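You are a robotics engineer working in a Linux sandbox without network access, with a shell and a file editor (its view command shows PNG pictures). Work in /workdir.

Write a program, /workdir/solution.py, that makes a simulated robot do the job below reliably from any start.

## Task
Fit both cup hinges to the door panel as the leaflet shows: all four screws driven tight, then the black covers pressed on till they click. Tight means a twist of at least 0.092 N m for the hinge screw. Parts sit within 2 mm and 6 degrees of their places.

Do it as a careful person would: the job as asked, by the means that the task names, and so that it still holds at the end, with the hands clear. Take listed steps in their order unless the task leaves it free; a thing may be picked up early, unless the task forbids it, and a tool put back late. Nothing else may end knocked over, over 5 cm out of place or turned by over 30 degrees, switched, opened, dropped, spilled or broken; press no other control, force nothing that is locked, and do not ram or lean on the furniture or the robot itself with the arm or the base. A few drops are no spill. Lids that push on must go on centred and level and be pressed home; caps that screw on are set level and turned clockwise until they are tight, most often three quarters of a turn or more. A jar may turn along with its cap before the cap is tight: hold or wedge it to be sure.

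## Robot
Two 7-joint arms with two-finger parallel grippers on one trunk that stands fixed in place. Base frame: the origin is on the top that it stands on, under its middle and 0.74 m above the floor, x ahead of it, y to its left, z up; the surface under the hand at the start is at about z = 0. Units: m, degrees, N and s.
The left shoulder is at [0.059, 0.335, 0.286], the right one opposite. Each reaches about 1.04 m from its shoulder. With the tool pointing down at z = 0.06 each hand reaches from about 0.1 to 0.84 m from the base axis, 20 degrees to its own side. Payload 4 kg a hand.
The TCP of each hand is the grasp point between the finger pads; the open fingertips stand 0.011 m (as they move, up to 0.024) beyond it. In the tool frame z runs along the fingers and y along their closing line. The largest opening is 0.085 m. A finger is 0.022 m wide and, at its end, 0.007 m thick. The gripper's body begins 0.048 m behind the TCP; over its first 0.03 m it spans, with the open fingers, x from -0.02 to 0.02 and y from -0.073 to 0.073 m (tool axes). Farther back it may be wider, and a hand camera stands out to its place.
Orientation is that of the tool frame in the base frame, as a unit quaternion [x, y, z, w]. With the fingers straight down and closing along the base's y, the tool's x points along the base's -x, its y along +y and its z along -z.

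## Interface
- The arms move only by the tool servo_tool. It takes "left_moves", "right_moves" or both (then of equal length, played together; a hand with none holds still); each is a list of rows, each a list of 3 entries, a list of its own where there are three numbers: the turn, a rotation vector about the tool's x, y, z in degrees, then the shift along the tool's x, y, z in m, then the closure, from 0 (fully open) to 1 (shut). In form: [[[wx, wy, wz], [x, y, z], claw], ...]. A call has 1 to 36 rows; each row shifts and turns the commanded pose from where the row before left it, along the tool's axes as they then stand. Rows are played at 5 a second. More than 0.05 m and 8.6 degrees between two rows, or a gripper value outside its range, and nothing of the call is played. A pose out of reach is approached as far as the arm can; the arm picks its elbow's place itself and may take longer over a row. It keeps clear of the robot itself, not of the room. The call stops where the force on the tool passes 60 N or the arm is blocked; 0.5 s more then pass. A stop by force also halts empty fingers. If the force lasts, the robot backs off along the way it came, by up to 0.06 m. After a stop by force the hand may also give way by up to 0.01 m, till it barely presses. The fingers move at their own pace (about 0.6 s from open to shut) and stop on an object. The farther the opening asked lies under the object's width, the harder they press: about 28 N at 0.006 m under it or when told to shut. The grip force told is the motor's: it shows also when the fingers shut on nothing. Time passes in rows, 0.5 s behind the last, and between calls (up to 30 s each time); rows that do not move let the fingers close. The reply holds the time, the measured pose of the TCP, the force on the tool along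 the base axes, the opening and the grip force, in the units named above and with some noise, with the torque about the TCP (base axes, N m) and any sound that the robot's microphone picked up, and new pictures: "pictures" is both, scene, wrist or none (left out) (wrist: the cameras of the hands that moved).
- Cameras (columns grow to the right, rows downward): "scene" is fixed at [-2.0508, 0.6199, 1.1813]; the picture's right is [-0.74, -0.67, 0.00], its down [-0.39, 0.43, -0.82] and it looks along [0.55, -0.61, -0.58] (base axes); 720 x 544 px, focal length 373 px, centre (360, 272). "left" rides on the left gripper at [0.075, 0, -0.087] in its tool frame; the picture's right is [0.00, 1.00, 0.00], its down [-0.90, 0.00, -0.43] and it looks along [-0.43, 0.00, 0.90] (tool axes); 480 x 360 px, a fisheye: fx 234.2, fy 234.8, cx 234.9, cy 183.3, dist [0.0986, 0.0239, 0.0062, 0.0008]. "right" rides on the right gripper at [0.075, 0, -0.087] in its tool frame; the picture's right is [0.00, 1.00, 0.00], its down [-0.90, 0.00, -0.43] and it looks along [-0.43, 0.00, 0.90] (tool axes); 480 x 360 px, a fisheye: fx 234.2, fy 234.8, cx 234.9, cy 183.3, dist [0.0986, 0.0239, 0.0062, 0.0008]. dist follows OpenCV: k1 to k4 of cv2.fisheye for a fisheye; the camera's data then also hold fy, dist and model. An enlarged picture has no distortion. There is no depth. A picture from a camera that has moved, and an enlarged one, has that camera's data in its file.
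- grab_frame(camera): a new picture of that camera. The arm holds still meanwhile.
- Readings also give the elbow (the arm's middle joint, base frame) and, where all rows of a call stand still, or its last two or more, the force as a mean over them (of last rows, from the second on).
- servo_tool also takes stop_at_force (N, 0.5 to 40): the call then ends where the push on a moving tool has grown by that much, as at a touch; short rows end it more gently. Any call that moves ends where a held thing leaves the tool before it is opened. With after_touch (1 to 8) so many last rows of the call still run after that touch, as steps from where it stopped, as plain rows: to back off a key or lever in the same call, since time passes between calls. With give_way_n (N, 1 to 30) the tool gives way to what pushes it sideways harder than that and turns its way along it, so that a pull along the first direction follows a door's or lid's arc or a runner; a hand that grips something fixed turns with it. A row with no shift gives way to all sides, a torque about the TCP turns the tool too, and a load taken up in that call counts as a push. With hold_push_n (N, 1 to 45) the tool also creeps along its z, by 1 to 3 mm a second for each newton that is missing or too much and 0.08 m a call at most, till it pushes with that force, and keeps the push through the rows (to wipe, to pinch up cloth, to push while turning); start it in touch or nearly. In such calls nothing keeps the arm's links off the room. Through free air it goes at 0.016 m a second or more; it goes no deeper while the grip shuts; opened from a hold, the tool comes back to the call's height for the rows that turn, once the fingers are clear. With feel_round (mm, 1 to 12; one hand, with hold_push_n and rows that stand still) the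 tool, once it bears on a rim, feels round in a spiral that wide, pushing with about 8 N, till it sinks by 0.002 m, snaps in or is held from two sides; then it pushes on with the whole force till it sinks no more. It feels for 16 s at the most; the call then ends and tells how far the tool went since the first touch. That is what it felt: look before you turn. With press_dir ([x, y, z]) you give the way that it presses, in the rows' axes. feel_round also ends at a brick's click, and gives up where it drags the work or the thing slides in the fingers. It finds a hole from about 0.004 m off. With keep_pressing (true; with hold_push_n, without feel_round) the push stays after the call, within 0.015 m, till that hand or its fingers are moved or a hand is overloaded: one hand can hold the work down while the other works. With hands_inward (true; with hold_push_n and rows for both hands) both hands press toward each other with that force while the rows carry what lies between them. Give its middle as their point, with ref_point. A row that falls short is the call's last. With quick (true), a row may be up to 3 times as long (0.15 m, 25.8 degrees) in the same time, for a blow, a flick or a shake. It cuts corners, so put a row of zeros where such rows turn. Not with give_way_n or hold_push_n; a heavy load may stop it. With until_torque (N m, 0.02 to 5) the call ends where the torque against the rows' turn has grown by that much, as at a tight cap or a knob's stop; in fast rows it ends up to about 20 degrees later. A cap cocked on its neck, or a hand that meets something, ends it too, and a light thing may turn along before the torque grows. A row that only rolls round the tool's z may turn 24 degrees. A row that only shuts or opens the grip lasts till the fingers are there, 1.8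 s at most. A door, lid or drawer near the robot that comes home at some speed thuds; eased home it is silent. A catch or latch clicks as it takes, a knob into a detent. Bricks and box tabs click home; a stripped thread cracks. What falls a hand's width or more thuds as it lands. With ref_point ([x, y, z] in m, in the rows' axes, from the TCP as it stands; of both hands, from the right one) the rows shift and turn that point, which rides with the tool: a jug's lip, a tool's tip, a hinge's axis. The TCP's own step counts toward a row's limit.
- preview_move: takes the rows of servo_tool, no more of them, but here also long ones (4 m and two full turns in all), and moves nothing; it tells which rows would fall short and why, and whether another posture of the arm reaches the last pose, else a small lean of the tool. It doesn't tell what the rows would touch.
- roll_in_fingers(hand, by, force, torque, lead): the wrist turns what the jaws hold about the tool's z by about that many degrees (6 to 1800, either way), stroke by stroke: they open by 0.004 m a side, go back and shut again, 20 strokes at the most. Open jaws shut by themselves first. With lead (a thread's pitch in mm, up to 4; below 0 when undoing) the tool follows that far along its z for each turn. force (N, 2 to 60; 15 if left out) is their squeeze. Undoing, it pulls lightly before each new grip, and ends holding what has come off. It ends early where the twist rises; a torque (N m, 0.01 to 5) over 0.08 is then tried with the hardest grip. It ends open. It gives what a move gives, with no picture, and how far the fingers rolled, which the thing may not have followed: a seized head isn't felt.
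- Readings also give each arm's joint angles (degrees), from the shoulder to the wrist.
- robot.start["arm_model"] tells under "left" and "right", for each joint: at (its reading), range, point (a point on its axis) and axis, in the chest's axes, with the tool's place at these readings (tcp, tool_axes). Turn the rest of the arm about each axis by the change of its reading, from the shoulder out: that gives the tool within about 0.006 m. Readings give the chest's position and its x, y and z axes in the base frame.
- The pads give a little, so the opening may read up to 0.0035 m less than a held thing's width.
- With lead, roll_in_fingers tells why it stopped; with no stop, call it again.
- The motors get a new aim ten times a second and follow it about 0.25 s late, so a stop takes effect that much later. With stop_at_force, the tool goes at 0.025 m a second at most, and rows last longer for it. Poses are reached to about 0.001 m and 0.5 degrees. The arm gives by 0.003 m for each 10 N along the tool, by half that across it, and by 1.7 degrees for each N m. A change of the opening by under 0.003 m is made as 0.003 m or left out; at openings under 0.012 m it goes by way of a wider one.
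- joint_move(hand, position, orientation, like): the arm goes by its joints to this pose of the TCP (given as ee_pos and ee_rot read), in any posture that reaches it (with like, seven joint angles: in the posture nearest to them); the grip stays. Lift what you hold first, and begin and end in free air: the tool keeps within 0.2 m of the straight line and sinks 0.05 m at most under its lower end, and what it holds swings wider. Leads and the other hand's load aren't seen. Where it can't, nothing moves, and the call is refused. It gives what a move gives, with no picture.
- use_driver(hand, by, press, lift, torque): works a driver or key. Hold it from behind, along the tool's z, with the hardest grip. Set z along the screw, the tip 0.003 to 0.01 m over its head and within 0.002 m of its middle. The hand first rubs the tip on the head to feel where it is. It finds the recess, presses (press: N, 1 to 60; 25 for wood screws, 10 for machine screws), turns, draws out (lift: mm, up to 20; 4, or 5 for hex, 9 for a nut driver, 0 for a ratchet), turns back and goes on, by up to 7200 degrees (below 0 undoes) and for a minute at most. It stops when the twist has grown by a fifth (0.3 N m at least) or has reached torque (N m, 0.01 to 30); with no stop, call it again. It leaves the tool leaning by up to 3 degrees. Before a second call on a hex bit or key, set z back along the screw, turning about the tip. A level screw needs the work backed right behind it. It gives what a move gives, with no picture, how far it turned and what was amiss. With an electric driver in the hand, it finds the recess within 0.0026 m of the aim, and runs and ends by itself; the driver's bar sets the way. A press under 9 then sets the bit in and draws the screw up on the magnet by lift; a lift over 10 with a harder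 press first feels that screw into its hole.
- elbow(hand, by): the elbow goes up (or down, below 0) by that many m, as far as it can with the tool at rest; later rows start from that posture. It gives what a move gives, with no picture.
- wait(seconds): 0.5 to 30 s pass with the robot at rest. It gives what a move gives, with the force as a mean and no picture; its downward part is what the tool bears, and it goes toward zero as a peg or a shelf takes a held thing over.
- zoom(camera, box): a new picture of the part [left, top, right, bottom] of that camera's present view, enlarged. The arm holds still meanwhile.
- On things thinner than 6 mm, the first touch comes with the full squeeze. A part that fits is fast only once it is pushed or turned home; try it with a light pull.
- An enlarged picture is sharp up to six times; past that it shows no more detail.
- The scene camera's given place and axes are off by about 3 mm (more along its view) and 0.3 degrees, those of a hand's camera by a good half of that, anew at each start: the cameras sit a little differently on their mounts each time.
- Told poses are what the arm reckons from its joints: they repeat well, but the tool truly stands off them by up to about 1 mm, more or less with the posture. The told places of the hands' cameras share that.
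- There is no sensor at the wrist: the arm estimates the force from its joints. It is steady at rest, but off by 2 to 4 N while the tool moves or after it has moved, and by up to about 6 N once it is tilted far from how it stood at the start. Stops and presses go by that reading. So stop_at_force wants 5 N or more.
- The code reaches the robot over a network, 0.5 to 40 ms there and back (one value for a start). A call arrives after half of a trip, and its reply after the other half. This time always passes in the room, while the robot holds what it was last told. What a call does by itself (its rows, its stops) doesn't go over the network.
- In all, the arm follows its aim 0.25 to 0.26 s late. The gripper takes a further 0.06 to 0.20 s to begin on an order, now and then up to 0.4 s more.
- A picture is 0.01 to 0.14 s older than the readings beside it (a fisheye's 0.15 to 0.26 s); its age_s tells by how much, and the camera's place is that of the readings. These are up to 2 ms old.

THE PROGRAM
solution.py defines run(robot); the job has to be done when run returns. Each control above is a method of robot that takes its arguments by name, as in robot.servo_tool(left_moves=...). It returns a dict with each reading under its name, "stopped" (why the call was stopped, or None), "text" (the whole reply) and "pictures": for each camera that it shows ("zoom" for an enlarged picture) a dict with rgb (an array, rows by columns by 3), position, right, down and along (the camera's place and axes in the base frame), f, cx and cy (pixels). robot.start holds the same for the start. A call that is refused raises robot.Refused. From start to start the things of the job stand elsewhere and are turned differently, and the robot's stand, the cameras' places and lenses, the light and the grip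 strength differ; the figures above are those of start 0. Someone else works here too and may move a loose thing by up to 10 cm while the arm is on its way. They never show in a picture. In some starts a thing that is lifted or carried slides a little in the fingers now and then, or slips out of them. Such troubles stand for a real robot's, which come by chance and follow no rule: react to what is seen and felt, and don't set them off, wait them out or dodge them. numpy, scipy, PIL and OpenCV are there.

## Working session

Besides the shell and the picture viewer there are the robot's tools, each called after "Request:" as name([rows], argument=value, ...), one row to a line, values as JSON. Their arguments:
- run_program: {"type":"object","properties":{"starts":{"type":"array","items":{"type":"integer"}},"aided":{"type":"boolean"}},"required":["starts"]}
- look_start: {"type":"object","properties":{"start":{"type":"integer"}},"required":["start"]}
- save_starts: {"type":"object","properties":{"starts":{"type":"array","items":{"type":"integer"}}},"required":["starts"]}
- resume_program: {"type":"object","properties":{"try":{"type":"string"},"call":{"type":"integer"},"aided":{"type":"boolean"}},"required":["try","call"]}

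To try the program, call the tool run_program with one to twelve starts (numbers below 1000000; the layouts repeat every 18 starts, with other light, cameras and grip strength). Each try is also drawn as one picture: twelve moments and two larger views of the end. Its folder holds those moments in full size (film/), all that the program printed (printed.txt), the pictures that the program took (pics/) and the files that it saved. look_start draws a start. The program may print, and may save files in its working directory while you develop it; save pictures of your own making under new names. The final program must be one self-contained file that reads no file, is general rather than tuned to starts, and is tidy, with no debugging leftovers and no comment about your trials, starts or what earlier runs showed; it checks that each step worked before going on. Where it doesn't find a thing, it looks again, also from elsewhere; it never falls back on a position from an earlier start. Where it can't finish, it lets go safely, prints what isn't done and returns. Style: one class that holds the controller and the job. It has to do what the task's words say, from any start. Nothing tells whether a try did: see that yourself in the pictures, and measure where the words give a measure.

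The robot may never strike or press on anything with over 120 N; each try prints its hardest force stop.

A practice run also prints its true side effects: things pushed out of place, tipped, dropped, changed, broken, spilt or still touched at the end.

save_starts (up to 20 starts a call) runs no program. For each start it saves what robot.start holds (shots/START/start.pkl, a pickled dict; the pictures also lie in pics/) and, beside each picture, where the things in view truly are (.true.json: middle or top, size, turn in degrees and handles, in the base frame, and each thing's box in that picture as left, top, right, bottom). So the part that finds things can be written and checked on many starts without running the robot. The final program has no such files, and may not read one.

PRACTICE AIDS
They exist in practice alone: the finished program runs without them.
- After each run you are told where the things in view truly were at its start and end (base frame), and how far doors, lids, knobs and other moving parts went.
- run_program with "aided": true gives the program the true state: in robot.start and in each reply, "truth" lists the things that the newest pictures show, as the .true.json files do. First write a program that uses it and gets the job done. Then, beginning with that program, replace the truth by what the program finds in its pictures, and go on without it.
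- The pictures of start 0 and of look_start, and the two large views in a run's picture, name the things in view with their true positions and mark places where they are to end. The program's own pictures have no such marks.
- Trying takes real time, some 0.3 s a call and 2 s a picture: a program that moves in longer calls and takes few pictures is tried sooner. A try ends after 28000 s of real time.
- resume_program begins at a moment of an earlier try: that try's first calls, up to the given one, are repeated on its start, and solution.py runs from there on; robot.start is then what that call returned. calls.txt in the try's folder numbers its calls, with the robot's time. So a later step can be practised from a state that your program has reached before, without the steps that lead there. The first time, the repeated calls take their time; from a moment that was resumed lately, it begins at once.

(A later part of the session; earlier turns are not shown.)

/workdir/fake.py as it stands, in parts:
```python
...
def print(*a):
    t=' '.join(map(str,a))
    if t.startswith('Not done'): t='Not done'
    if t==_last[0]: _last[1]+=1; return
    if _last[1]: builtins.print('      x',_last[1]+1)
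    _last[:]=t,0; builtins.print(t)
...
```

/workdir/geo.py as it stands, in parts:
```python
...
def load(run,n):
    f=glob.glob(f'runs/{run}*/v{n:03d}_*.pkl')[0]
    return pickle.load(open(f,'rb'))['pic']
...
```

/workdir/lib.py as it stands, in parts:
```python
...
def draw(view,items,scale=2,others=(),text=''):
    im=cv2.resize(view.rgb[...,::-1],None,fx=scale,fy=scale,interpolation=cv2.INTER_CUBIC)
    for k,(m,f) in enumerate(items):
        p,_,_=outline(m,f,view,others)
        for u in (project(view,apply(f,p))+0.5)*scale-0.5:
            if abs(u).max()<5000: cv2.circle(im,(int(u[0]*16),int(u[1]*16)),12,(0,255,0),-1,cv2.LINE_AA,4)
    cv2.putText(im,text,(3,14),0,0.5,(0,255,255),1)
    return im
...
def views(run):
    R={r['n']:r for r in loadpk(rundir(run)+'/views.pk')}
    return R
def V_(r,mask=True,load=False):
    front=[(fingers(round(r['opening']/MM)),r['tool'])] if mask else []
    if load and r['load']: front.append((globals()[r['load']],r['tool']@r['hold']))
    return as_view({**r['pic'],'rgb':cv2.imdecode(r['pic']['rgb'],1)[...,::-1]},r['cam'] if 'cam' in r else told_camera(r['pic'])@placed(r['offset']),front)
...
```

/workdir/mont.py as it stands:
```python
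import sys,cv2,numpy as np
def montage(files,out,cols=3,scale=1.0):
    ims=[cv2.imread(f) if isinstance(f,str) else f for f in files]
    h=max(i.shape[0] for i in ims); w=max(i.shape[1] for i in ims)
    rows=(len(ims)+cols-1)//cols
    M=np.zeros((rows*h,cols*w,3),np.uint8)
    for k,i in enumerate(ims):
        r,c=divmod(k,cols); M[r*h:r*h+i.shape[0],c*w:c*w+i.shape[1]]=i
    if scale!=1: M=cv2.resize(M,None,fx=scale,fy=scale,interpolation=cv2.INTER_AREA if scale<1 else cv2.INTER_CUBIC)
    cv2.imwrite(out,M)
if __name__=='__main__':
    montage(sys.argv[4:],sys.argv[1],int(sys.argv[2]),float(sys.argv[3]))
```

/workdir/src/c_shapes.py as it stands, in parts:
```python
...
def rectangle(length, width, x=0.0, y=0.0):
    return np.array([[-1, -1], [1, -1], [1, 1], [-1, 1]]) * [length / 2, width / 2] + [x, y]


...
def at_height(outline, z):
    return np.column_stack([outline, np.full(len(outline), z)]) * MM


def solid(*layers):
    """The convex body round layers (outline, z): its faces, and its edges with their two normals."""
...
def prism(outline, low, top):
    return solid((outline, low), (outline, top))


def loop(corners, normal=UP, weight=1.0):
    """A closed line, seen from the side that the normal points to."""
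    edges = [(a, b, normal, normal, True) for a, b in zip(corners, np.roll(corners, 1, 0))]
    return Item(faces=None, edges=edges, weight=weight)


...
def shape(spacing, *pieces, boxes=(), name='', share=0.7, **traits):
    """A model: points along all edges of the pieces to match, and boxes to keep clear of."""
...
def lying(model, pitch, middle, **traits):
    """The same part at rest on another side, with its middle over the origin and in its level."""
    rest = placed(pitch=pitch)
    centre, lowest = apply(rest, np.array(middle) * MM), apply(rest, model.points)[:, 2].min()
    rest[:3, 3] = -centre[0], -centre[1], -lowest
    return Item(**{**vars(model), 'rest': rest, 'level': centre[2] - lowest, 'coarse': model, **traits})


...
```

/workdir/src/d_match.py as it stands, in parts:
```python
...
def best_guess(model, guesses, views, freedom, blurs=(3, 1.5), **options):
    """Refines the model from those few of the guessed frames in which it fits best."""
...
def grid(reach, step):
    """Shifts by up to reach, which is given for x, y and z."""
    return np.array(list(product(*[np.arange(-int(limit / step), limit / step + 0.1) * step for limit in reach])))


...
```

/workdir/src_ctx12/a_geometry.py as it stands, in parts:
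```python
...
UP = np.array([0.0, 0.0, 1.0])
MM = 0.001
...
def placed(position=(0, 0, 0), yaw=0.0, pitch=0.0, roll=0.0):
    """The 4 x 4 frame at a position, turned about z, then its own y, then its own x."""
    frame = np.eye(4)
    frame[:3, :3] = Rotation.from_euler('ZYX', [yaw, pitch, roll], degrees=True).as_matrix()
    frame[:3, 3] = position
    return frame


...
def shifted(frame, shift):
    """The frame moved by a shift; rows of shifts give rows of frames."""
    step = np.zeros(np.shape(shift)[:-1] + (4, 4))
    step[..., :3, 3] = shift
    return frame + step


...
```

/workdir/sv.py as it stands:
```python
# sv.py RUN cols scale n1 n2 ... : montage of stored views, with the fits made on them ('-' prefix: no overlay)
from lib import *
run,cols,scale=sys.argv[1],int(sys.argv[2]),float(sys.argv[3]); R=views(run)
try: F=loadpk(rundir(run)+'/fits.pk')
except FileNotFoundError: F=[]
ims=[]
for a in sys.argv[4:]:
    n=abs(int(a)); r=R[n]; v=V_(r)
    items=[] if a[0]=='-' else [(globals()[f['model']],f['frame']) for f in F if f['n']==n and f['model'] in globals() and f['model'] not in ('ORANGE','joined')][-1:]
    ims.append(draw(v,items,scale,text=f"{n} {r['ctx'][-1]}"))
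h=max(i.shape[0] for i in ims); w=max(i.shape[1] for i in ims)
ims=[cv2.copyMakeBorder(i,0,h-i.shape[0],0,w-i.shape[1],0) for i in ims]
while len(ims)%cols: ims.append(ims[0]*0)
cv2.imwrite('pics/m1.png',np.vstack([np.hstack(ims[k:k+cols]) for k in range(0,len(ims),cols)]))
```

View /workdir/pics/m1.png

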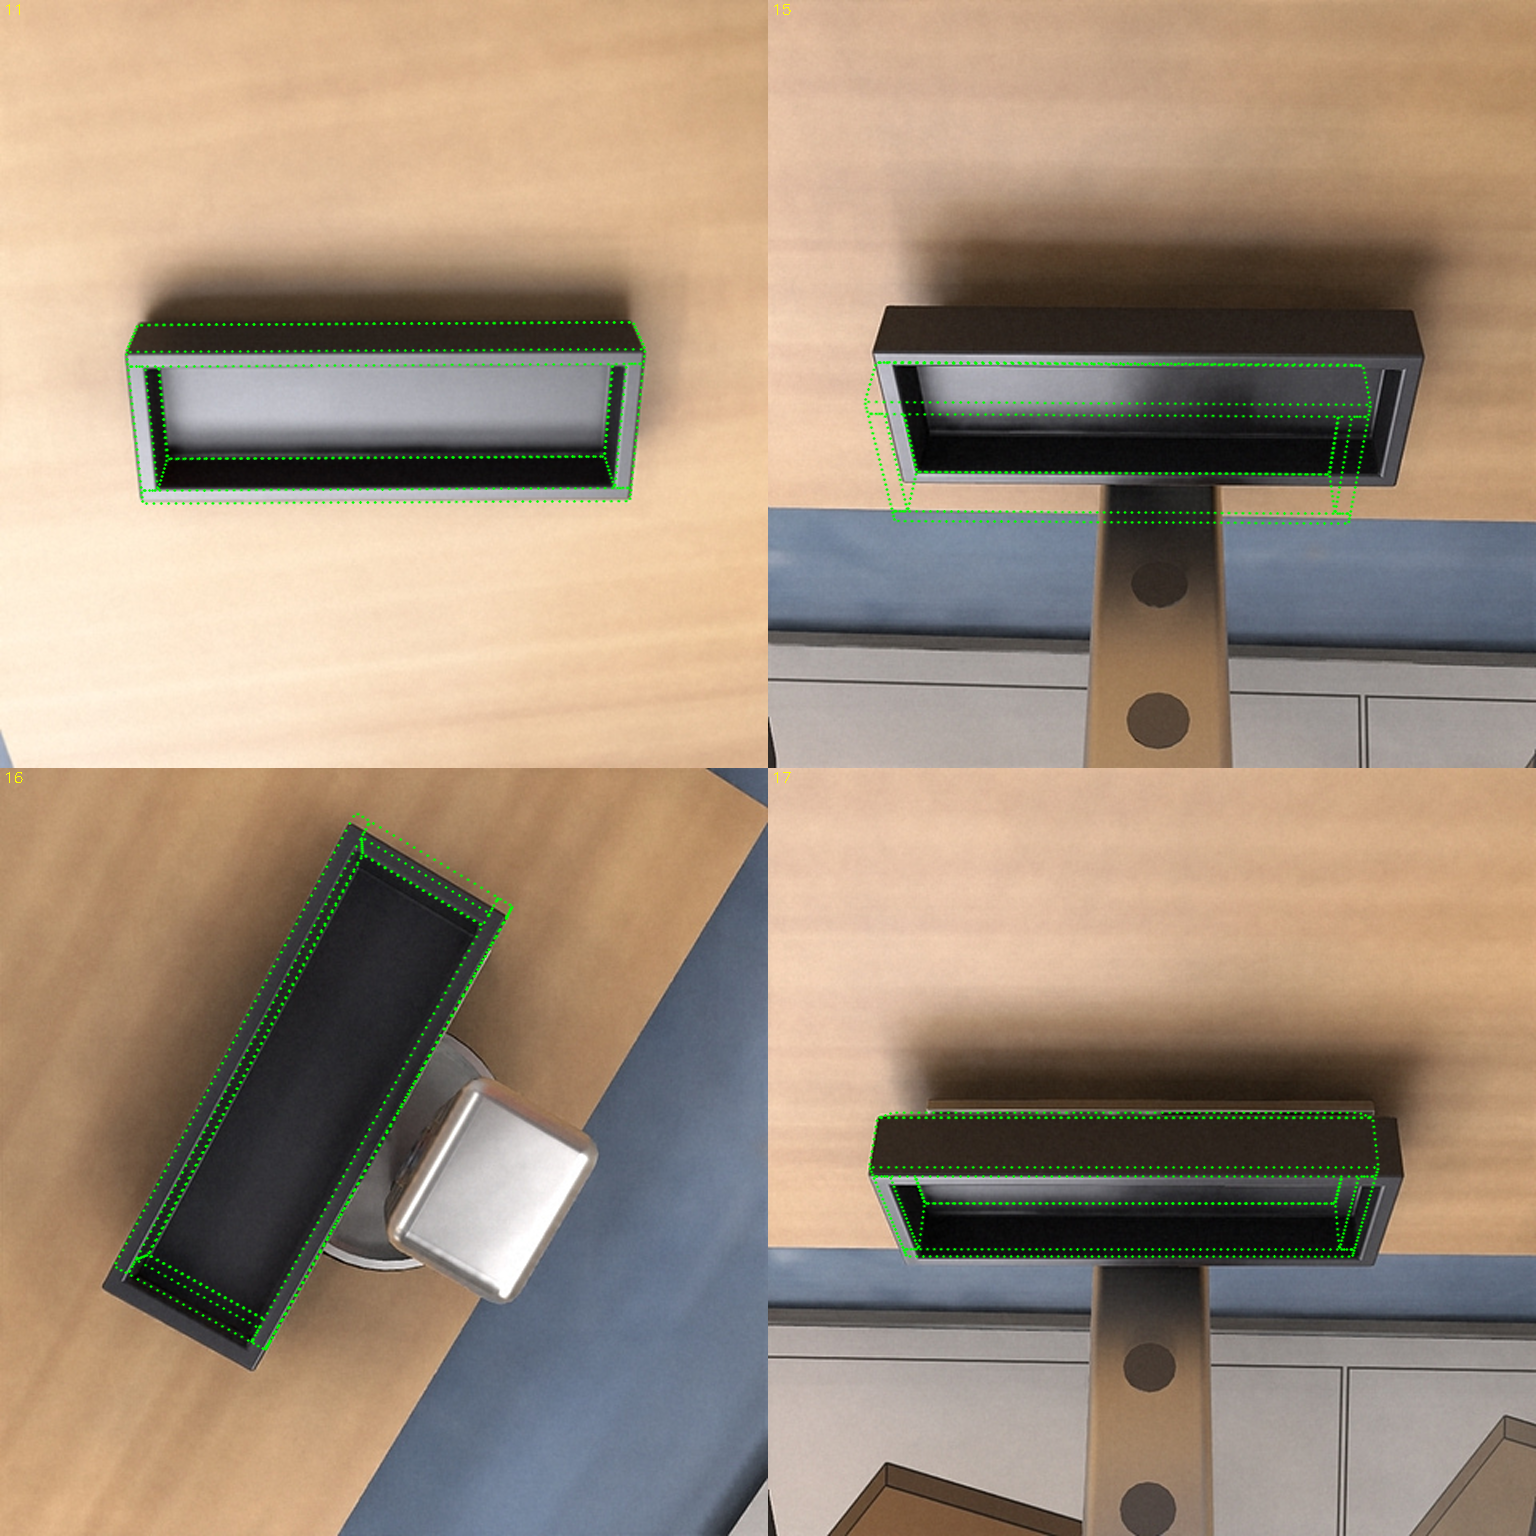

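```bash
cd /workdir && cat t45.py && cat t42.py && python - <<'EOF'
import pickle
from lib import *
C=pickle.load(open('coverviews.pk','rb')); print(type(C),len(C)); print(C[0] if not isinstance(C,dict) else list(C.items())[0])
R=views('047')
for n,r in R.items():
    if r['ctx'][-1] in('locate','locate_load'): print(n,r['ctx'][-1],[ (t['centre'],t.get('turn_deg',t.get('yaw'))) for t in r['truth'] if 'cover' in t['name']][1:])
EOF
```

```text
from t42 import *
from multiprocessing import Pool
S=pickle.load(open('coverviews.pk','rb'))
H=hollow(); U=lying(H,180,(0,0,5),level=0.01); SD=[lying(H,p,(0,0,5),level=0.02) for p in(90,-90)]
FL=Item(**{**vars(H),'weights':1.0*(H.weights>1)})
def test(v,guess):
    flat,s0=all_round(COVER,*match(COVER,guess,v,0.017),v)
    g=footing(COVER,flat)
    f,s=match(U,g@U.rest,v,0.017)
    fl=max(agreement(FL,x,[v],1.5,share=0)(x) for x in shifted(f,grid((0.6*MM,0.6*MM,0),0.3*MM)))
    x=g@U.rest; fl0=best_guess(FL,shifted(x,grid((MM,MM,0),0.5*MM)),[v],'xy',(2,1.5),share=0)
    ss=[all_round(m,*match(m,g@m.rest,v,0.017),v)[1] for m in SD]
    return np.round([s0,s,fl,difference(x,f)[0]*1e3,fl0[1],difference(x,fl0[0])[0]*1e3,*ss],2)
def one(k):
    run,r,f=S[k]; return run[5:],r['n'],round(f['score'],2),test(V_(r),f['guess'])
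if __name__=='__main__':
    v=pic(724); g=ground(v,0.023); g[2]=0.018; print('UP',test(v,placed(g)))
    with Pool(2) as p: O=p.map(one,range(len(S)))
    pickle.dump(O,open('t45.pk','wb'))
    O=[o for o in O if o[2]>0.27]; print(len(O))
    for key,name in ((lambda o:o[3][1]/o[2],'U/true'),(lambda o:o[3][2],'fl'),(lambda o:o[3][4],'fl0'),(lambda o:max(o[3][6:])/o[2],'side/true')):
        print(name,np.percentile([key(o) for o in O],[50,90,99]).round(2))
        for o in sorted(O,key=key)[::-1][:5]: print('  ',*o)
from lib import *
def hollow(depth=8,w=18.8,l=61.6,wt=2):
    walls=[prism(rectangle(11.5-w/2,66,s*(11.5+w/2)/2),0,depth) for s in(-1,1)]+[prism(rectangle(w,33-l/2,0,s*(33+l/2)/2),0,depth) for s in(-1,1)]
    H=shape(1,*walls,solid((rectangle(23,66),depth),(rectangle(20,63),10)),loop(at_height(rectangle(w-0.2,l-0.2),depth-0.1),-UP,wt),
        name='cover',grain=0.7*MM,turns=range(-90,90,5),size=0.05,sure=0.27)
    return H
def pic(n):
    p=json.load(open(f'runs/045_start161/pics/{n}_zoom.json')); p['rgb']=cv2.imread(f'runs/045_start161/pics/{n}_zoom.png')[...,::-1]
    return as_view(p,told_camera(p))
if __name__=='__main__':
    v=pic(724); g=ground(v,0.023); g[2]=0.018
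    print(desc(match_askew(COVER,placed(g),v)[0]),match_askew(COVER,placed(g),v)[1])
    for d in (7,7.5,8,8.5):
      for w,l in ((18.4,61.2),(18.8,61.6),(19,62),(19.4,62.4)):
        U=lying(hollow(d,w,l),180,(0,0,5),level=0.01)
        f,s=match(U,placed(g)@U.rest,v,0.017); f,s=refine(U,f,[v],'xyzZ',blurs=(2,1.5))
        print(d,w,l,desc(f)[0],round(s,3))
    U=lying(hollow(),180,(0,0,5),level=0.01); f,s=match_askew(U,placed(g)@U.rest,v); print(desc(f),s)
    cv2.imwrite('pics/m1.png',draw(v,[(U,f)],2)[300:660])
<class 'list'> 215
('033_start74', {'n': 130, 'call': 635, 'ctx': ['fit_cover', 'fetch', 'take', 'locate'], 'hand': 'left', 'tool': array([[ 0.1677, -0.9858,  0.    ,  0.271 ],
       [-0.9858, -0.1677, -0.    , -0.1644],
       [ 0.    ,  0.    , -1.    ,  0.0592],
       [ 0.    ,  0.    ,  0.    ,  1.    ]]), 'opening': 0.0853, 'cam': array([[-0.986 , -0.1506, -0.0713,  0.2833],
       [-0.1667,  0.8894,  0.4258, -0.2379],
       [-0.0008,  0.4317, -0.902 ,  0.1458],
       [ 0.    ,  0.    ,  0.    ,  1.    ]]), 'truth': [{'name': 'laminated door panel', 'centre': [0.348, 0.066, 0.009], 'size': [0.3, 0.2, 0.018], 'yaw': -90.0, 'tilt': 0, 'foot_top_z': [0.0, 0.018]}, {'name': 'cup hinge', 'centre': [0.426, -0.018, 0.044], 'size': [0.06, 0.035, 0.076], 'yaw': -90.0, 'tilt': 0, 'foot_top_z': [0.006, 0.082]}, {'name': 'cup hinge', 'centre': [0.426, 0.151, 0.044], 'size': [0.06, 0.035, 0.076], 'yaw': -89.0, 'tilt': 0, 'foot_top_z': [0.006, 0.082]}, {'name': 'hinge screw', 'centre': [0.417, 0.004, 0.015], 'size': [0.009, 0.009, 0.017], 'yaw': 158.0, 'tilt': 0, 'foot_top_z': [0.007, 0.024]}, {'name': 'hinge screw', 'centre': [0.417, -0.041, 0.015], 'size': [0.009, 0.009, 0.017], 'yaw': 129.0, 'tilt': 0, 'foot_top_z': [0.007, 0.024]}, {'name': 'hinge screw', 'centre':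 [0.416, 0.174, 0.015], 'size': [0.009, 0.009, 0.017], 'yaw': -170.0, 'tilt': 0, 'foot_top_z': [0.007, 0.024]}, {'name': 'hinge screw', 'centre': [0.416, 0.129, 0.015], 'size': [0.009, 0.009, 0.017], 'yaw': 162.0, 'tilt': 0, 'foot_top_z': [0.007, 0.024]}, {'name': 'hinge cover', 'centre': [0.273, -0.167, 0.005], 'size': [0.066, 0.023, 0.01], 'yaw': 10.0, 'tilt': 0, 'foot_top_z': [0.0, 0.011]}, {'name': 'hinge cover', 'centre': [0.124, 0.087, 0.005], 'size': [0.066, 0.023, 0.01], 'yaw': -120.0, 'tilt': 0, 'foot_top_z': [0.0, 0.011]}, {'name': 'short divider', 'centre': [0.295, -0.37, 0.032], 'size': [0.117, 0.005, 0.04], 'yaw': -90.0, 'tilt': 0, 'foot_top_z': [0.012, 0.052]}, {'name': 'short divider', 'centre': [0.331, -0.37, 0.032], 'size': [0.117, 0.005, 0.04], 'yaw': -90.0, 'tilt': 0, 'foot_top_z': [0.012, 0.052]}, {'name': 'short divider', 'centre': [0.367, -0.37, 0.032], 'size': [0.117, 0.005, 0.04], 'yaw': -90.0, 'tilt': 0, 'foot_top_z': [0.012, 0.052]}, {'name': 'divider rack', 'centre': [0.385, -0.37, 0.013], 'size': [0.092, 0.216, 0.026], 'yaw': -90.0, 'tilt': 0, 'foot_top_z': [0.0, 0.026]}, {'name': 'long divider', 'centre': [0.403, -0.37, 0.032], 'size': [0.188, 0.005, 0.04], 'yaw': -90.0, 'tilt': 0, 'foot_top_z': [0.012, 0.052]}, {'name': 'screw block', 'centre': [0.195, 0.065, 0.008], 'size': [0.136, 0.04, 0.016], 'yaw': -90.0, 'tilt': 0, 'foot_top_z': [0.0, 0.016]}, {'name': 'long divider', 'centre': [0.439, -0.37, 0.032], 'size': [0.188, 0.005, 0.04], 'yaw': -90.0, 'tilt': 0, 'foot_top_z': [0.012, 0.052]}], 'pic': {'position': array([ 0.283 , -0.2389,  0.1464]), 'right': array([-0.9858, -0.1683, -0.0017]), 'down': array([-0.1527,  0.89  ,  0.4296]), 'along': array([-0.0708,  0.4237, -0.9031]), 'f': 742.6, 'cx': 239.4, 'cy': 213.2, 'age_s': 0.199, 'rgb': array([255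, 216, 255, ..., 127, 255, 217], shape=(70633,), dtype=uint8)}, 'hold': None, 'load': None, 'things': [('STAND', array([[1., 0., 0., 0.],
       [0., 1., 0., 0.],
       [0., 0., 1., 0.],
       [0., 0., 0., 1.]]), None), ('WALL', array([[1.    , 0.    , 0.    , 0.7229],
       [0.    , 1.    , 0.    , 0.    ],
       [0.    , 0.    , 1.    , 0.    ],
       [0.    , 0.    , 0.    , 1.    ]]), None), ('UNSEEN', array([[ 1.    ,  0.    ,  0.    ,  0.    ],
       [ 0.    ,  1.    ,  0.    , -0.4667],
       [ 0.    ,  0.    ,  1.    ,  0.    ],
       [ 0.    ,  0.    ,  0.    ,  1.    ]]), None), ('PANEL', array([[ 0.9998, -0.0185,  0.    ,  0.3487],
       [ 0.0185,  0.9998,  0.    ,  0.0654],
       [ 0.    ,  0.    ,  1.    , -0.0001],
       [ 0.    ,  0.    ,  0.    ,  1.    ]]), None), ('LEAFLET', array([[ 0.807 ,  0.    ,  0.5906,  0.5329],
       [ 0.    ,  1.    ,  0.    ,  0.0633],
       [-0.5906,  0.    ,  0.807 ,  0.    ],
       [ 0.    ,  0.    ,  0.    ,  1.    ]]), None), ('RACK', array([[ 1.    ,  0.    ,  0.    ,  0.3849],
       [ 0.    ,  1.    ,  0.    , -0.3667],
       [ 0.    ,  0.    ,  1.    ,  0.    ],
       [ 0.    ,  0.    ,  0.    ,  1.    ]]), None), ('SCREW_BLOCK', array([[1.    , 0.    , 0.    , 0.1929],
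       [0.    , 1.    , 0.    , 0.0633],
       [0.    , 0.    , 1.    , 0.    ],
       [0.    , 0.    , 0.    , 1.    ]]), None), ('DRIVER', array([[ 1.    , -0.0016,  0.    ,  0.4281],
       [ 0.0016,  1.    ,  0.    ,  0.2815],
       [ 0.    ,  0.    ,  1.    ,  0.006 ],
       [ 0.    ,  0.    ,  0.    ,  1.    ]]), None), ('BLOCK', array([[ 1.    , -0.0016,  0.    ,  0.4281],
       [ 0.0016,  1.    ,  0.    ,  0.2815],
       [ 0.    ,  0.    ,  1.    ,  0.    ],
       [ 0.    ,  0.    ,  0.    ,  1.    ]]), None), ('HAND_TOOLS', array([[1.    , 0.    , 0.    , 0.4292],
       [0.    , 1.    , 0.    , 0.2808],
       [0.    , 0.    , 1.    , 0.    ],
       [0.    , 0.    , 0.    , 1.    ]]), None), ('HINGE', array([[ 0.9998, -0.0178,  0.    ,  0.4277],
       [ 0.0178,  0.9998,  0.    , -0.0181],
       [ 0.    ,  0.    ,  1.    ,  0.0064],
       [ 0.    ,  0.    ,  0.    ,  1.    ]]), array([[ 1.    ,  0.0006,  0.    ,  0.0775],
       [-0.0006,  1.    ,  0.    , -0.085 ],
       [ 0.    ,  0.    ,  1.    ,  0.0065],
       [ 0.    ,  0.    ,  0.    ,  1.    ]])), ('HINGE', array([[ 0.9998, -0.0189,  0.    ,  0.4246],
       [ 0.0189,  0.9998,  0.    ,  0.1519],
       [ 0.    ,  0.    ,  1.    ,  0.0064],
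       [ 0.    ,  0.    ,  0.    ,  1.    ]]), array([[ 1.    , -0.0004,  0.    ,  0.0775],
       [ 0.0004,  1.    ,  0.    ,  0.085 ],
       [ 0.    ,  0.    ,  1.    ,  0.0065],
       [ 0.    ,  0.    ,  0.    ,  1.    ]])), ('COVER', array([[ 0.8693,  0.4943,  0.    ,  0.1229],
       [-0.4943,  0.8693,  0.    ,  0.0882],
       [ 0.    ,  0.    ,  1.    ,  0.    ],
       [ 0.    ,  0.    ,  0.    ,  1.    ]]), None), ('COVER', array([[ 0.1696,  0.9855,  0.    ,  0.2705],
       [-0.9855,  0.1696,  0.    , -0.1648],
       [ 0.    ,  0.    ,  1.    ,  0.    ],
       [ 0.    ,  0.    ,  0.    ,  1.    ]]), None), ('SCREW', array([[ 0.9998, -0.0178,  0.    ,  0.4186],
       [ 0.0178,  0.9998,  0.    , -0.0408],
       [ 0.    ,  0.    ,  1.    ,  0.0216],
       [ 0.    ,  0.    ,  0.    ,  1.    ]]), array([[ 1.    ,  0.0006,  0.    ,  0.068 ],
       [-0.0006,  1.    ,  0.    , -0.1075],
       [ 0.    ,  0.    ,  1.    ,  0.0217],
       [ 0.    ,  0.    ,  0.    ,  1.    ]])), ('SCREW', array([[ 0.9998, -0.0189,  0.    ,  0.4155],
       [ 0.0189,  0.9998,  0.    ,  0.1292],
       [ 0.    ,  0.    ,  1.    ,  0.0216],
       [ 0.    ,  0.    ,  0.    ,  1.    ]]), array([[ 1.    , -0.0004,  0.    ,  0.068 ],
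       [ 0.0004,  1.    ,  0.    ,  0.0625],
       [ 0.    ,  0.    ,  1.    ,  0.0217],
       [ 0.    ,  0.    ,  0.    ,  1.    ]])), ('SCREW', array([[ 0.9998, -0.0178,  0.    ,  0.4178],
       [ 0.0178,  0.9998,  0.    ,  0.0042],
       [ 0.    ,  0.    ,  1.    ,  0.0216],
       [ 0.    ,  0.    ,  0.    ,  1.    ]]), array([[ 1.    ,  0.0006,  0.    ,  0.068 ],
       [-0.0006,  1.    ,  0.    , -0.0625],
       [ 0.    ,  0.    ,  1.    ,  0.0217],
       [ 0.    ,  0.    ,  0.    ,  1.    ]])), ('SCREW', array([[ 0.9998, -0.0189,  0.    ,  0.4146],
       [ 0.0189,  0.9998,  0.    ,  0.1742],
       [ 0.    ,  0.    ,  1.    ,  0.0216],
       [ 0.    ,  0.    ,  0.    ,  1.    ]]), array([[ 1.    , -0.0004,  0.    ,  0.068 ],
       [ 0.0004,  1.    ,  0.    ,  0.1075],
       [ 0.    ,  0.    ,  1.    ,  0.0217],
       [ 0.    ,  0.    ,  0.    ,  1.    ]]))]}, {'n': 130, 'ctx': ['fit_cover', 'fetch', 'take', 'locate'], 'model': 'COVER', 'frame': array([[ 0.167 ,  0.986 ,  0.    ,  0.2733],
       [-0.986 ,  0.167 ,  0.    , -0.1656],
       [ 0.    ,  0.    ,  1.    ,  0.    ],
       [ 0.    ,  0.    ,  0.    ,  1.    ]]), 'score': np.float64(0.5874656977602114), 'guess': array([[ 0.1696,  0.9855,  0.    ,  0.2705],
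       [-0.9855,  0.1696,  0.    , -0.1648],
       [ 0.    ,  0.    ,  1.    ,  0.    ],
       [ 0.    ,  0.    ,  0.    ,  1.    ]])})
11 locate [([0.323, -0.017, 0.023], -97.0)]
12 locate_load [([0.404, 0.148, 0.099], -90.0)]
15 locate [([0.42, 0.147, 0.029], -89.0)]
16 locate [([0.42, 0.147, 0.029], -89.0)]
17 locate [([0.42, 0.147, 0.029], -89.0)]
18 locate [([0.42, 0.147, 0.029], -89.0)]
19 locate [([0.42, 0.147, 0.029], -89.0)]
26 locate [([0.283, 0.162, 0.023], -120.0)]
27 locate [([0.346, 0.153, 0.023], -90.0)]
28 locate_load [([0.412, 0.149, 0.098], -89.0)]
31 locate [([0.424, 0.161, 0.029], -90.0)]
32 locate [([0.424, 0.161, 0.029], -90.0)]
33 locate [([0.425, 0.162, 0.029], -90.0)]
34 locate [([0.428, 0.163, 0.029], -95.0)]
35 locate [([0.433, 0.164, 0.029], -106.0)]
36 locate [([0.433, 0.164, 0.029], -106.0)]
```

```bash
cd /workdir && python sv.py 047 3 1.0 -18 -19 -26 -27 -28 -31 -32 -33 -35
```

```text
(no output)
```

View /workdir/pics/m1.png

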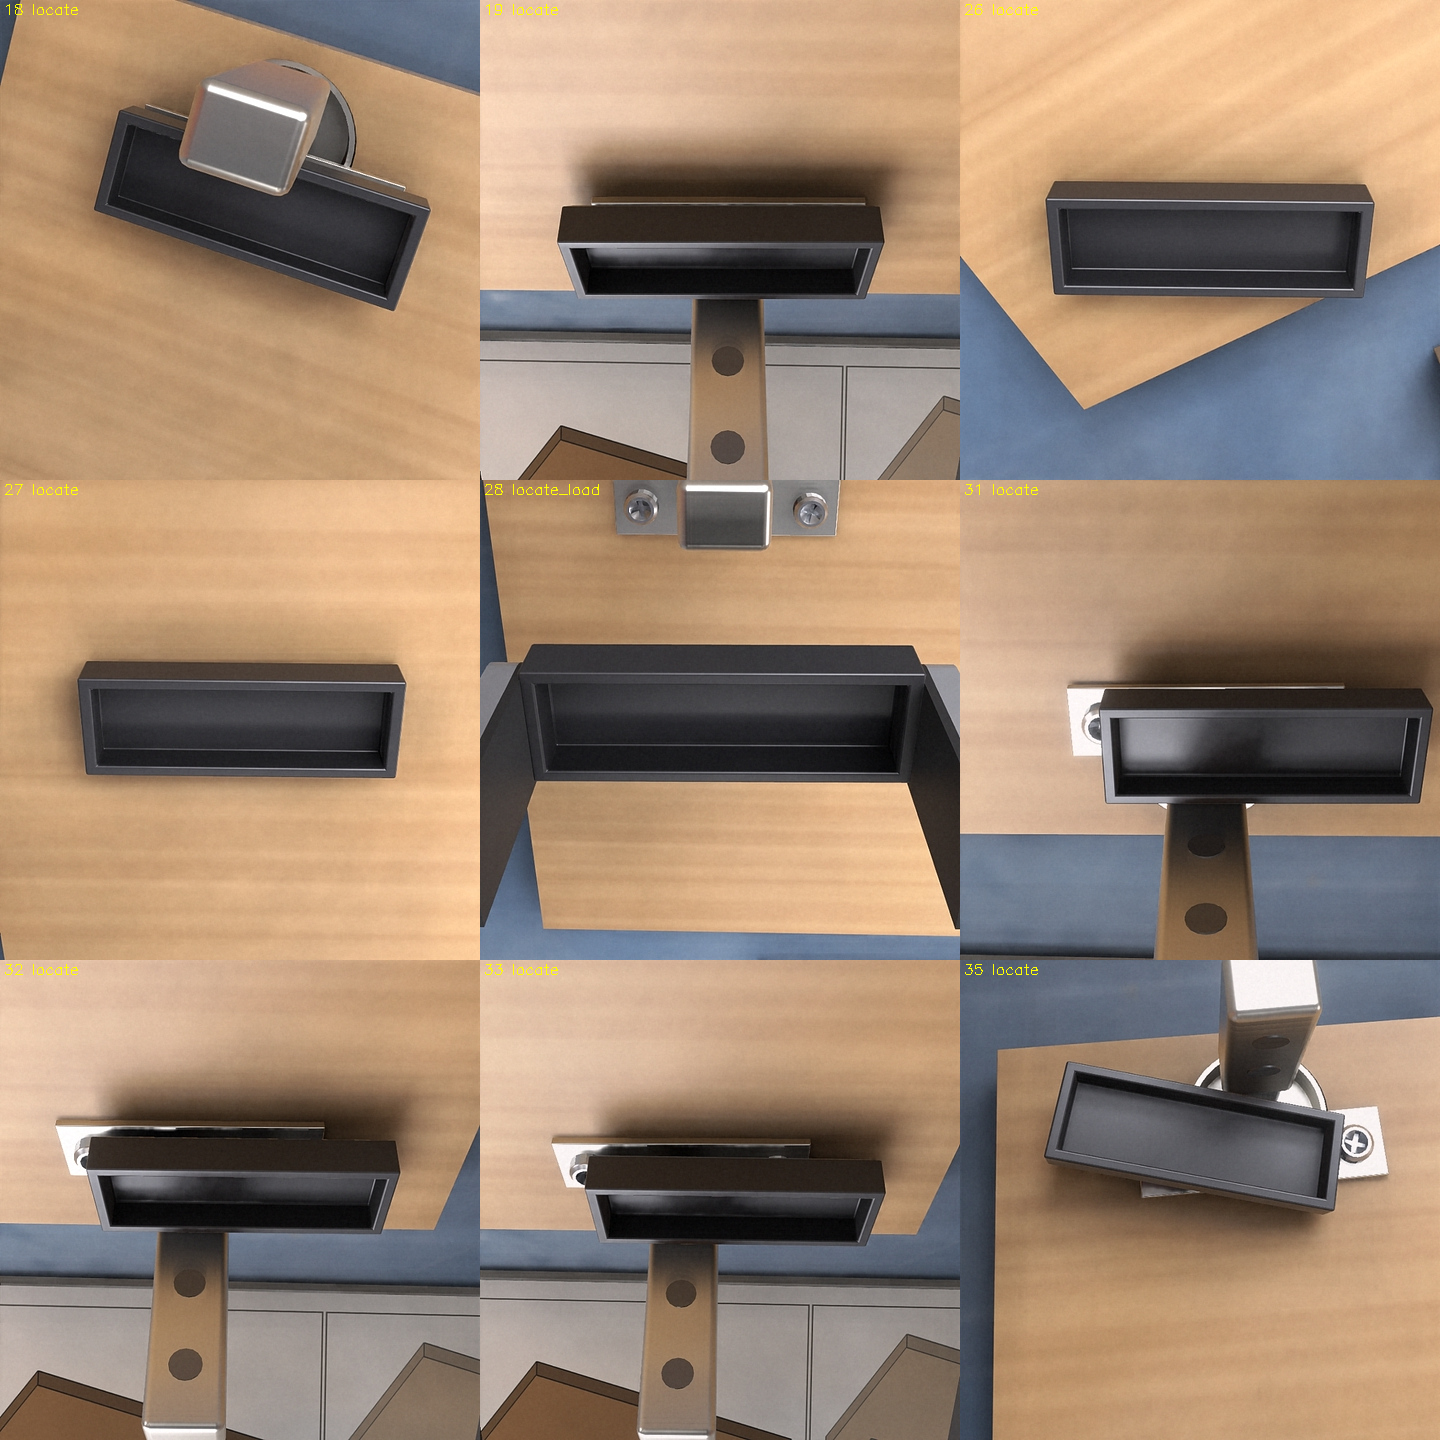

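```bash
cd /workdir && grep -E "side |TROUBLE|set_down|shut to|FALSE" runs/047_start161/log.txt | cut -c1-150; nproc
```

```text
1147.4 c20      side COVER -> COVER
1155.5 c24      shut to 0.066 (329.7 -19.0 36.3|-7 5)
1237.3 c92   !! TROUBLE in fit_cover : the cover did not click
1261.5 c101     side COVER -> COVER3
1261.5 c101  !! FALSE from take
1261.5 c101  !! TROUBLE in fetch : no way to take the cover was found
1269.2 c106     side COVER3 -> COVER3
1277.4 c111     side COVER3 -> COVER3
1277.4 c111  !! FALSE from take
1289.8 c116     side COVER3 -> COVER3
1289.8 c116  !! FALSE from take
1302.8 c121     side COVER3 -> COVER3
1310.9 c125     shut to 0.066 (409.5 147.2 45.6|0 -35)
1313.0 c126  >>> set_down r
1320.8 c131  !! TROUBLE in travel : the cover slipped out of the fingers
1360.7 c150     side COVER -> COVER
1370.5 c155     shut to 0.066 (283.2 163.5 38.1|149 0)
1372.4 c156  >>> set_down r
1390.2 c169     side COVER -> COVER
1398.7 c173     shut to 0.066 (344.8 154.8 37.2|180 -0)
1480.2 c241  !! TROUBLE in fit_cover : the cover did not click
1491.2 c247     side COVER -> COVER3
1491.2 c247  !! FALSE from take
1498.9 c251     side COVER3 -> COVER3
1508.4 c255     shut to 0.0 (403.6 158.7 56.0|0 -35)
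1512.1 c257  !! TROUBLE in take : the fingers did not get hold of the cover
1512.1 c259     side COVER3 -> COVER3
1525.2 c263     shut to 0.0 (404.4 163.5 54.8|-1 -35)
1528.7 c265  !! TROUBLE in take : the fingers did not get hold of the cover
1528.7 c267     side COVER3 -> COVER3
1542.9 c271     shut to 0.0 (407.9 166.0 53.6|-7 -35)
1546.3 c273  !! TROUBLE in take : the fingers did not get hold of the cover
1572.4 c285     side COVER3 -> COVER3
1572.4 c285  !! FALSE from take
1586.2 c290     side COVER3 -> COVER3
1586.2 c290  !! FALSE from take
1590.1 c291  !! TROUBLE in fetch : no way to take the cover was found
1640.9 c335  !! TROUBLE in fetch : no loose cover was found
2
```

```bash
cd /workdir && cat > t48.py <<'EOF'
from lib import *
def hollow(depth=8,w=18.8,l=61.6,top=10,ch=0.0,wf=1,wr=1):
    walls=[prism(rectangle(11.5-w/2,66,s*(11.5+w/2)/2),0,depth) for s in(-1,1)]+[prism(rectangle(w,33-l/2,0,s*(33+l/2)/2),0,depth) for s in(-1,1)]+[prism(rectangle(23,66),depth,top-ch)]
    outer=solid((rectangle(23,66),0),(rectangle(23,66),top-ch))
    for p in walls: p.edges=[]
    outer.faces=None
    return shape(1,*walls,outer,loop(at_height(rectangle(w,l),0),-UP,wr),loop(at_height(rectangle(w-0.2,l-0.2),depth-0.1),-UP,wf),
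        name='cover',grain=0.7*MM,turns=range(-90,90,5),size=0.05,sure=0.27,boxes=[(-11.5,11.5,-33,33,0,10)])
R=views('047'); N=(11,15,16,17,18,19,26,27,31,32,33,34,35,36)
def true_frame(r,U):
    t=[t for t in r['truth'] if 'cover' in t['name']][1]
    return placed(np.array(t['centre'])-UP*0.005,t['yaw']+90)@U.rest
VS={n:V_(R[n]) for n in N}
def ev(**k):
    U=lying(hollow(**k),180,(0,0,5)); out=[]
    for n in N:
        f=true_frame(R[n],U); f,s=best_guess(U,shifted(f,grid((2*MM,2*MM,1*MM),1*MM)),[VS[n]],'xyzZ',(2,1.5)); out.append((f,s))
    return U,out
if __name__=='__main__':
    for k in [{},dict(depth=7.5),dict(depth=8.5),dict(w=18.4,l=61.2),dict(w=19.2,l=62),dict(ch=0.7),dict(ch=1.5)]:
        U,o=ev(**k); print(k,np.mean([s for f,s in o]).round(3),np.round([s for f,s in o],2))
    U,o=ev()
    ims=[draw(VS[n],[(U,f)],1.6,text=str(n))[250:600] for n,(f,s) in zip(N,o) if n in(11,15,26,27,31,19)]
    cv2.imwrite('pics/m1.png',np.vstack([np.hstack(ims[k:k+2]) for k in (0,2,4)]))
EOF
time python t48.py
```

```text
{} 0.498 [0.57 0.5  0.54 0.46 0.4  0.56 0.52 0.5  0.56 0.51 0.51 0.48 0.47 0.38]
{'depth': 7.5} 0.532 [0.6  0.56 0.43 0.59 0.42 0.63 0.55 0.59 0.52 0.56 0.57 0.55 0.45 0.44]
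{'depth': 8.5} 0.509 [0.52 0.51 0.54 0.55 0.37 0.56 0.59 0.58 0.46 0.53 0.52 0.5  0.49 0.41]
{'w': 18.4, 'l': 61.2} 0.504 [0.58 0.51 0.58 0.49 0.39 0.55 0.63 0.62 0.46 0.51 0.51 0.48 0.42 0.33]
{'w': 19.2, 'l': 62} 0.486 [0.54 0.51 0.38 0.52 0.37 0.55 0.59 0.51 0.57 0.51 0.42 0.46 0.44 0.43]
{'ch': 0.7} 0.504 [0.56 0.49 0.54 0.5  0.39 0.57 0.62 0.6  0.58 0.5  0.47 0.4  0.45 0.38]
{'ch': 1.5} 0.466 [0.49 0.48 0.54 0.48 0.39 0.47 0.56 0.52 0.51 0.46 0.43 0.42 0.44 0.34]
real	0m16.322s
user	0m15.970s
sys	0m0.375s
```

View /workdir/pics/m1.png

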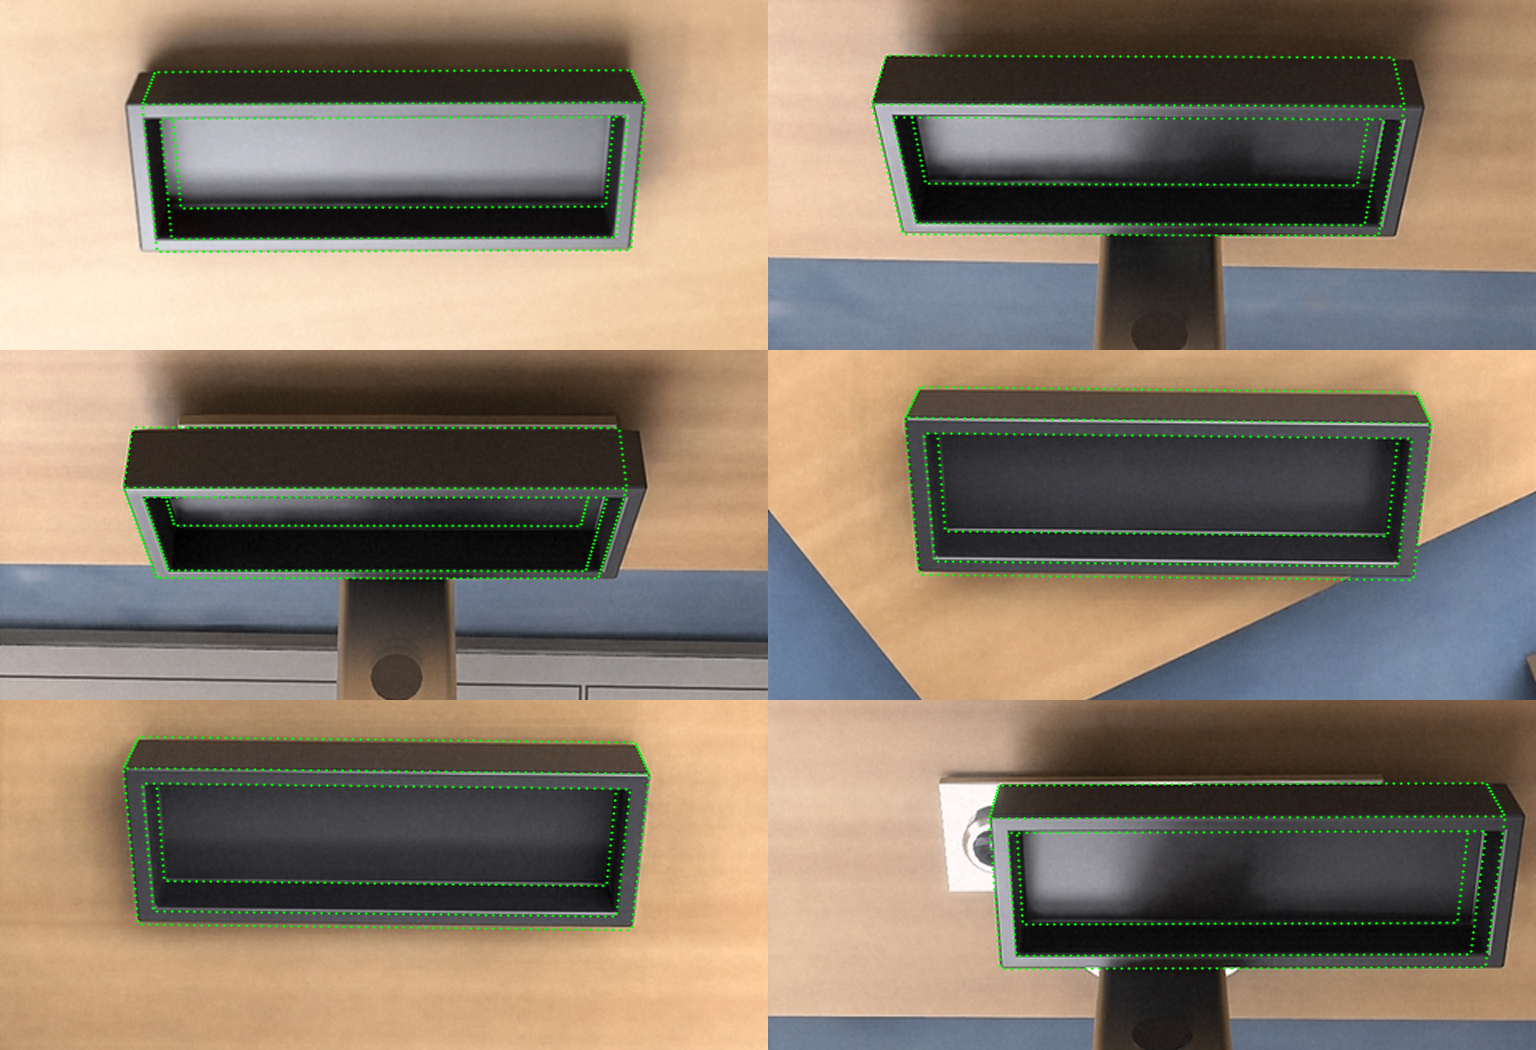

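```bash
cd /workdir && cat > t48.py <<'EOF'
from lib import *
def hollow(W=23,L=66,H=10,w=18.8,l=61.6,depth=8,wf=1,wr=1):
    walls=[prism(rectangle((W-w)/2,L,s*(W+w)/4),0,depth) for s in(-1,1)]+[prism(rectangle(w,(L-l)/2,0,s*(L+l)/4),0,depth) for s in(-1,1)]+[prism(rectangle(W,L),depth,H)]
    outer=prism(rectangle(W,L),0,H)
    for p in walls: p.edges=[]
    outer.faces=None
    return shape(1,*walls,outer,loop(at_height(rectangle(w,l),0),-UP,wr),loop(at_height(rectangle(w-0.2,l-0.2),depth-0.1),-UP,wf),
        name='cover',grain=0.7*MM,turns=range(-90,90,5),size=0.05,sure=0.27,boxes=[(-11.5,11.5,-33,33,0,10)])
R=views('047'); N=(11,15,16,17,19,26,27,31,32,33,34,35)
def true_frame(r,U):
    t=[t for t in r['truth'] if 'cover' in t['name']][1]
    return placed([*t['centre'][:2],0.018 if t['centre'][2]<0.025 else 0.0238],t['yaw']+90)@U.rest
VS={n:V_(R[n]) for n in N}
def ev(**k):
    U=lying(hollow(**k),180,(0,0,5)); out=[]
    for n in N:
        f=true_frame(R[n],U); f,s=best_guess(U,shifted(f,grid((2*MM,2*MM,0),0.5*MM)),[VS[n]],'xyZ',(1.5,)); out.append((f,s))
    return U,out
if __name__=='__main__':
    P=dict(W=22.6,L=65.6,H=10,w=18.4,l=61.4,depth=8)
    best=np.mean([s for f,s in ev(**P)[1]])
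    for it in range(3):
        for k in P:
            for d in (-0.3,0.3) if it<2 else (-0.15,0.15):
                while True:
                    Q={**P,k:round(P[k]+d,2)}; s=np.mean([s for f,s in ev(**Q)[1]])
                    if s<=best: break
                    P,best=Q,s
        print(P,best.round(3),flush=True)
    U,o=ev(**P); print(np.round([s for f,s in o],2))
    ims=[draw(VS[n],[(U,f)],1.6,text=str(n))[250:600] for n,(f,s) in zip(N,o) if n in(11,15,26,27,31,19)]
    cv2.imwrite('pics/m1.png',np.vstack([np.hstack(ims[k:k+2]) for k in (0,2,4)]))
EOF
time python t48.py
```

```text
{'W': 22.6, 'L': 66.5, 'H': 9.4, 'w': 18.1, 'l': 61.7, 'depth': 8.6} 0.577
{'W': 22.6, 'L': 66.8, 'H': 9.4, 'w': 18.1, 'l': 62.0, 'depth': 8.6} 0.586
{'W': 22.75, 'L': 66.8, 'H': 9.4, 'w': 18.1, 'l': 62.0, 'depth': 8.6} 0.586
[0.6  0.57 0.58 0.59 0.65 0.68 0.67 0.6  0.58 0.55 0.5  0.46]
real	0m30.548s
user	0m30.168s
sys	0m0.194s
```

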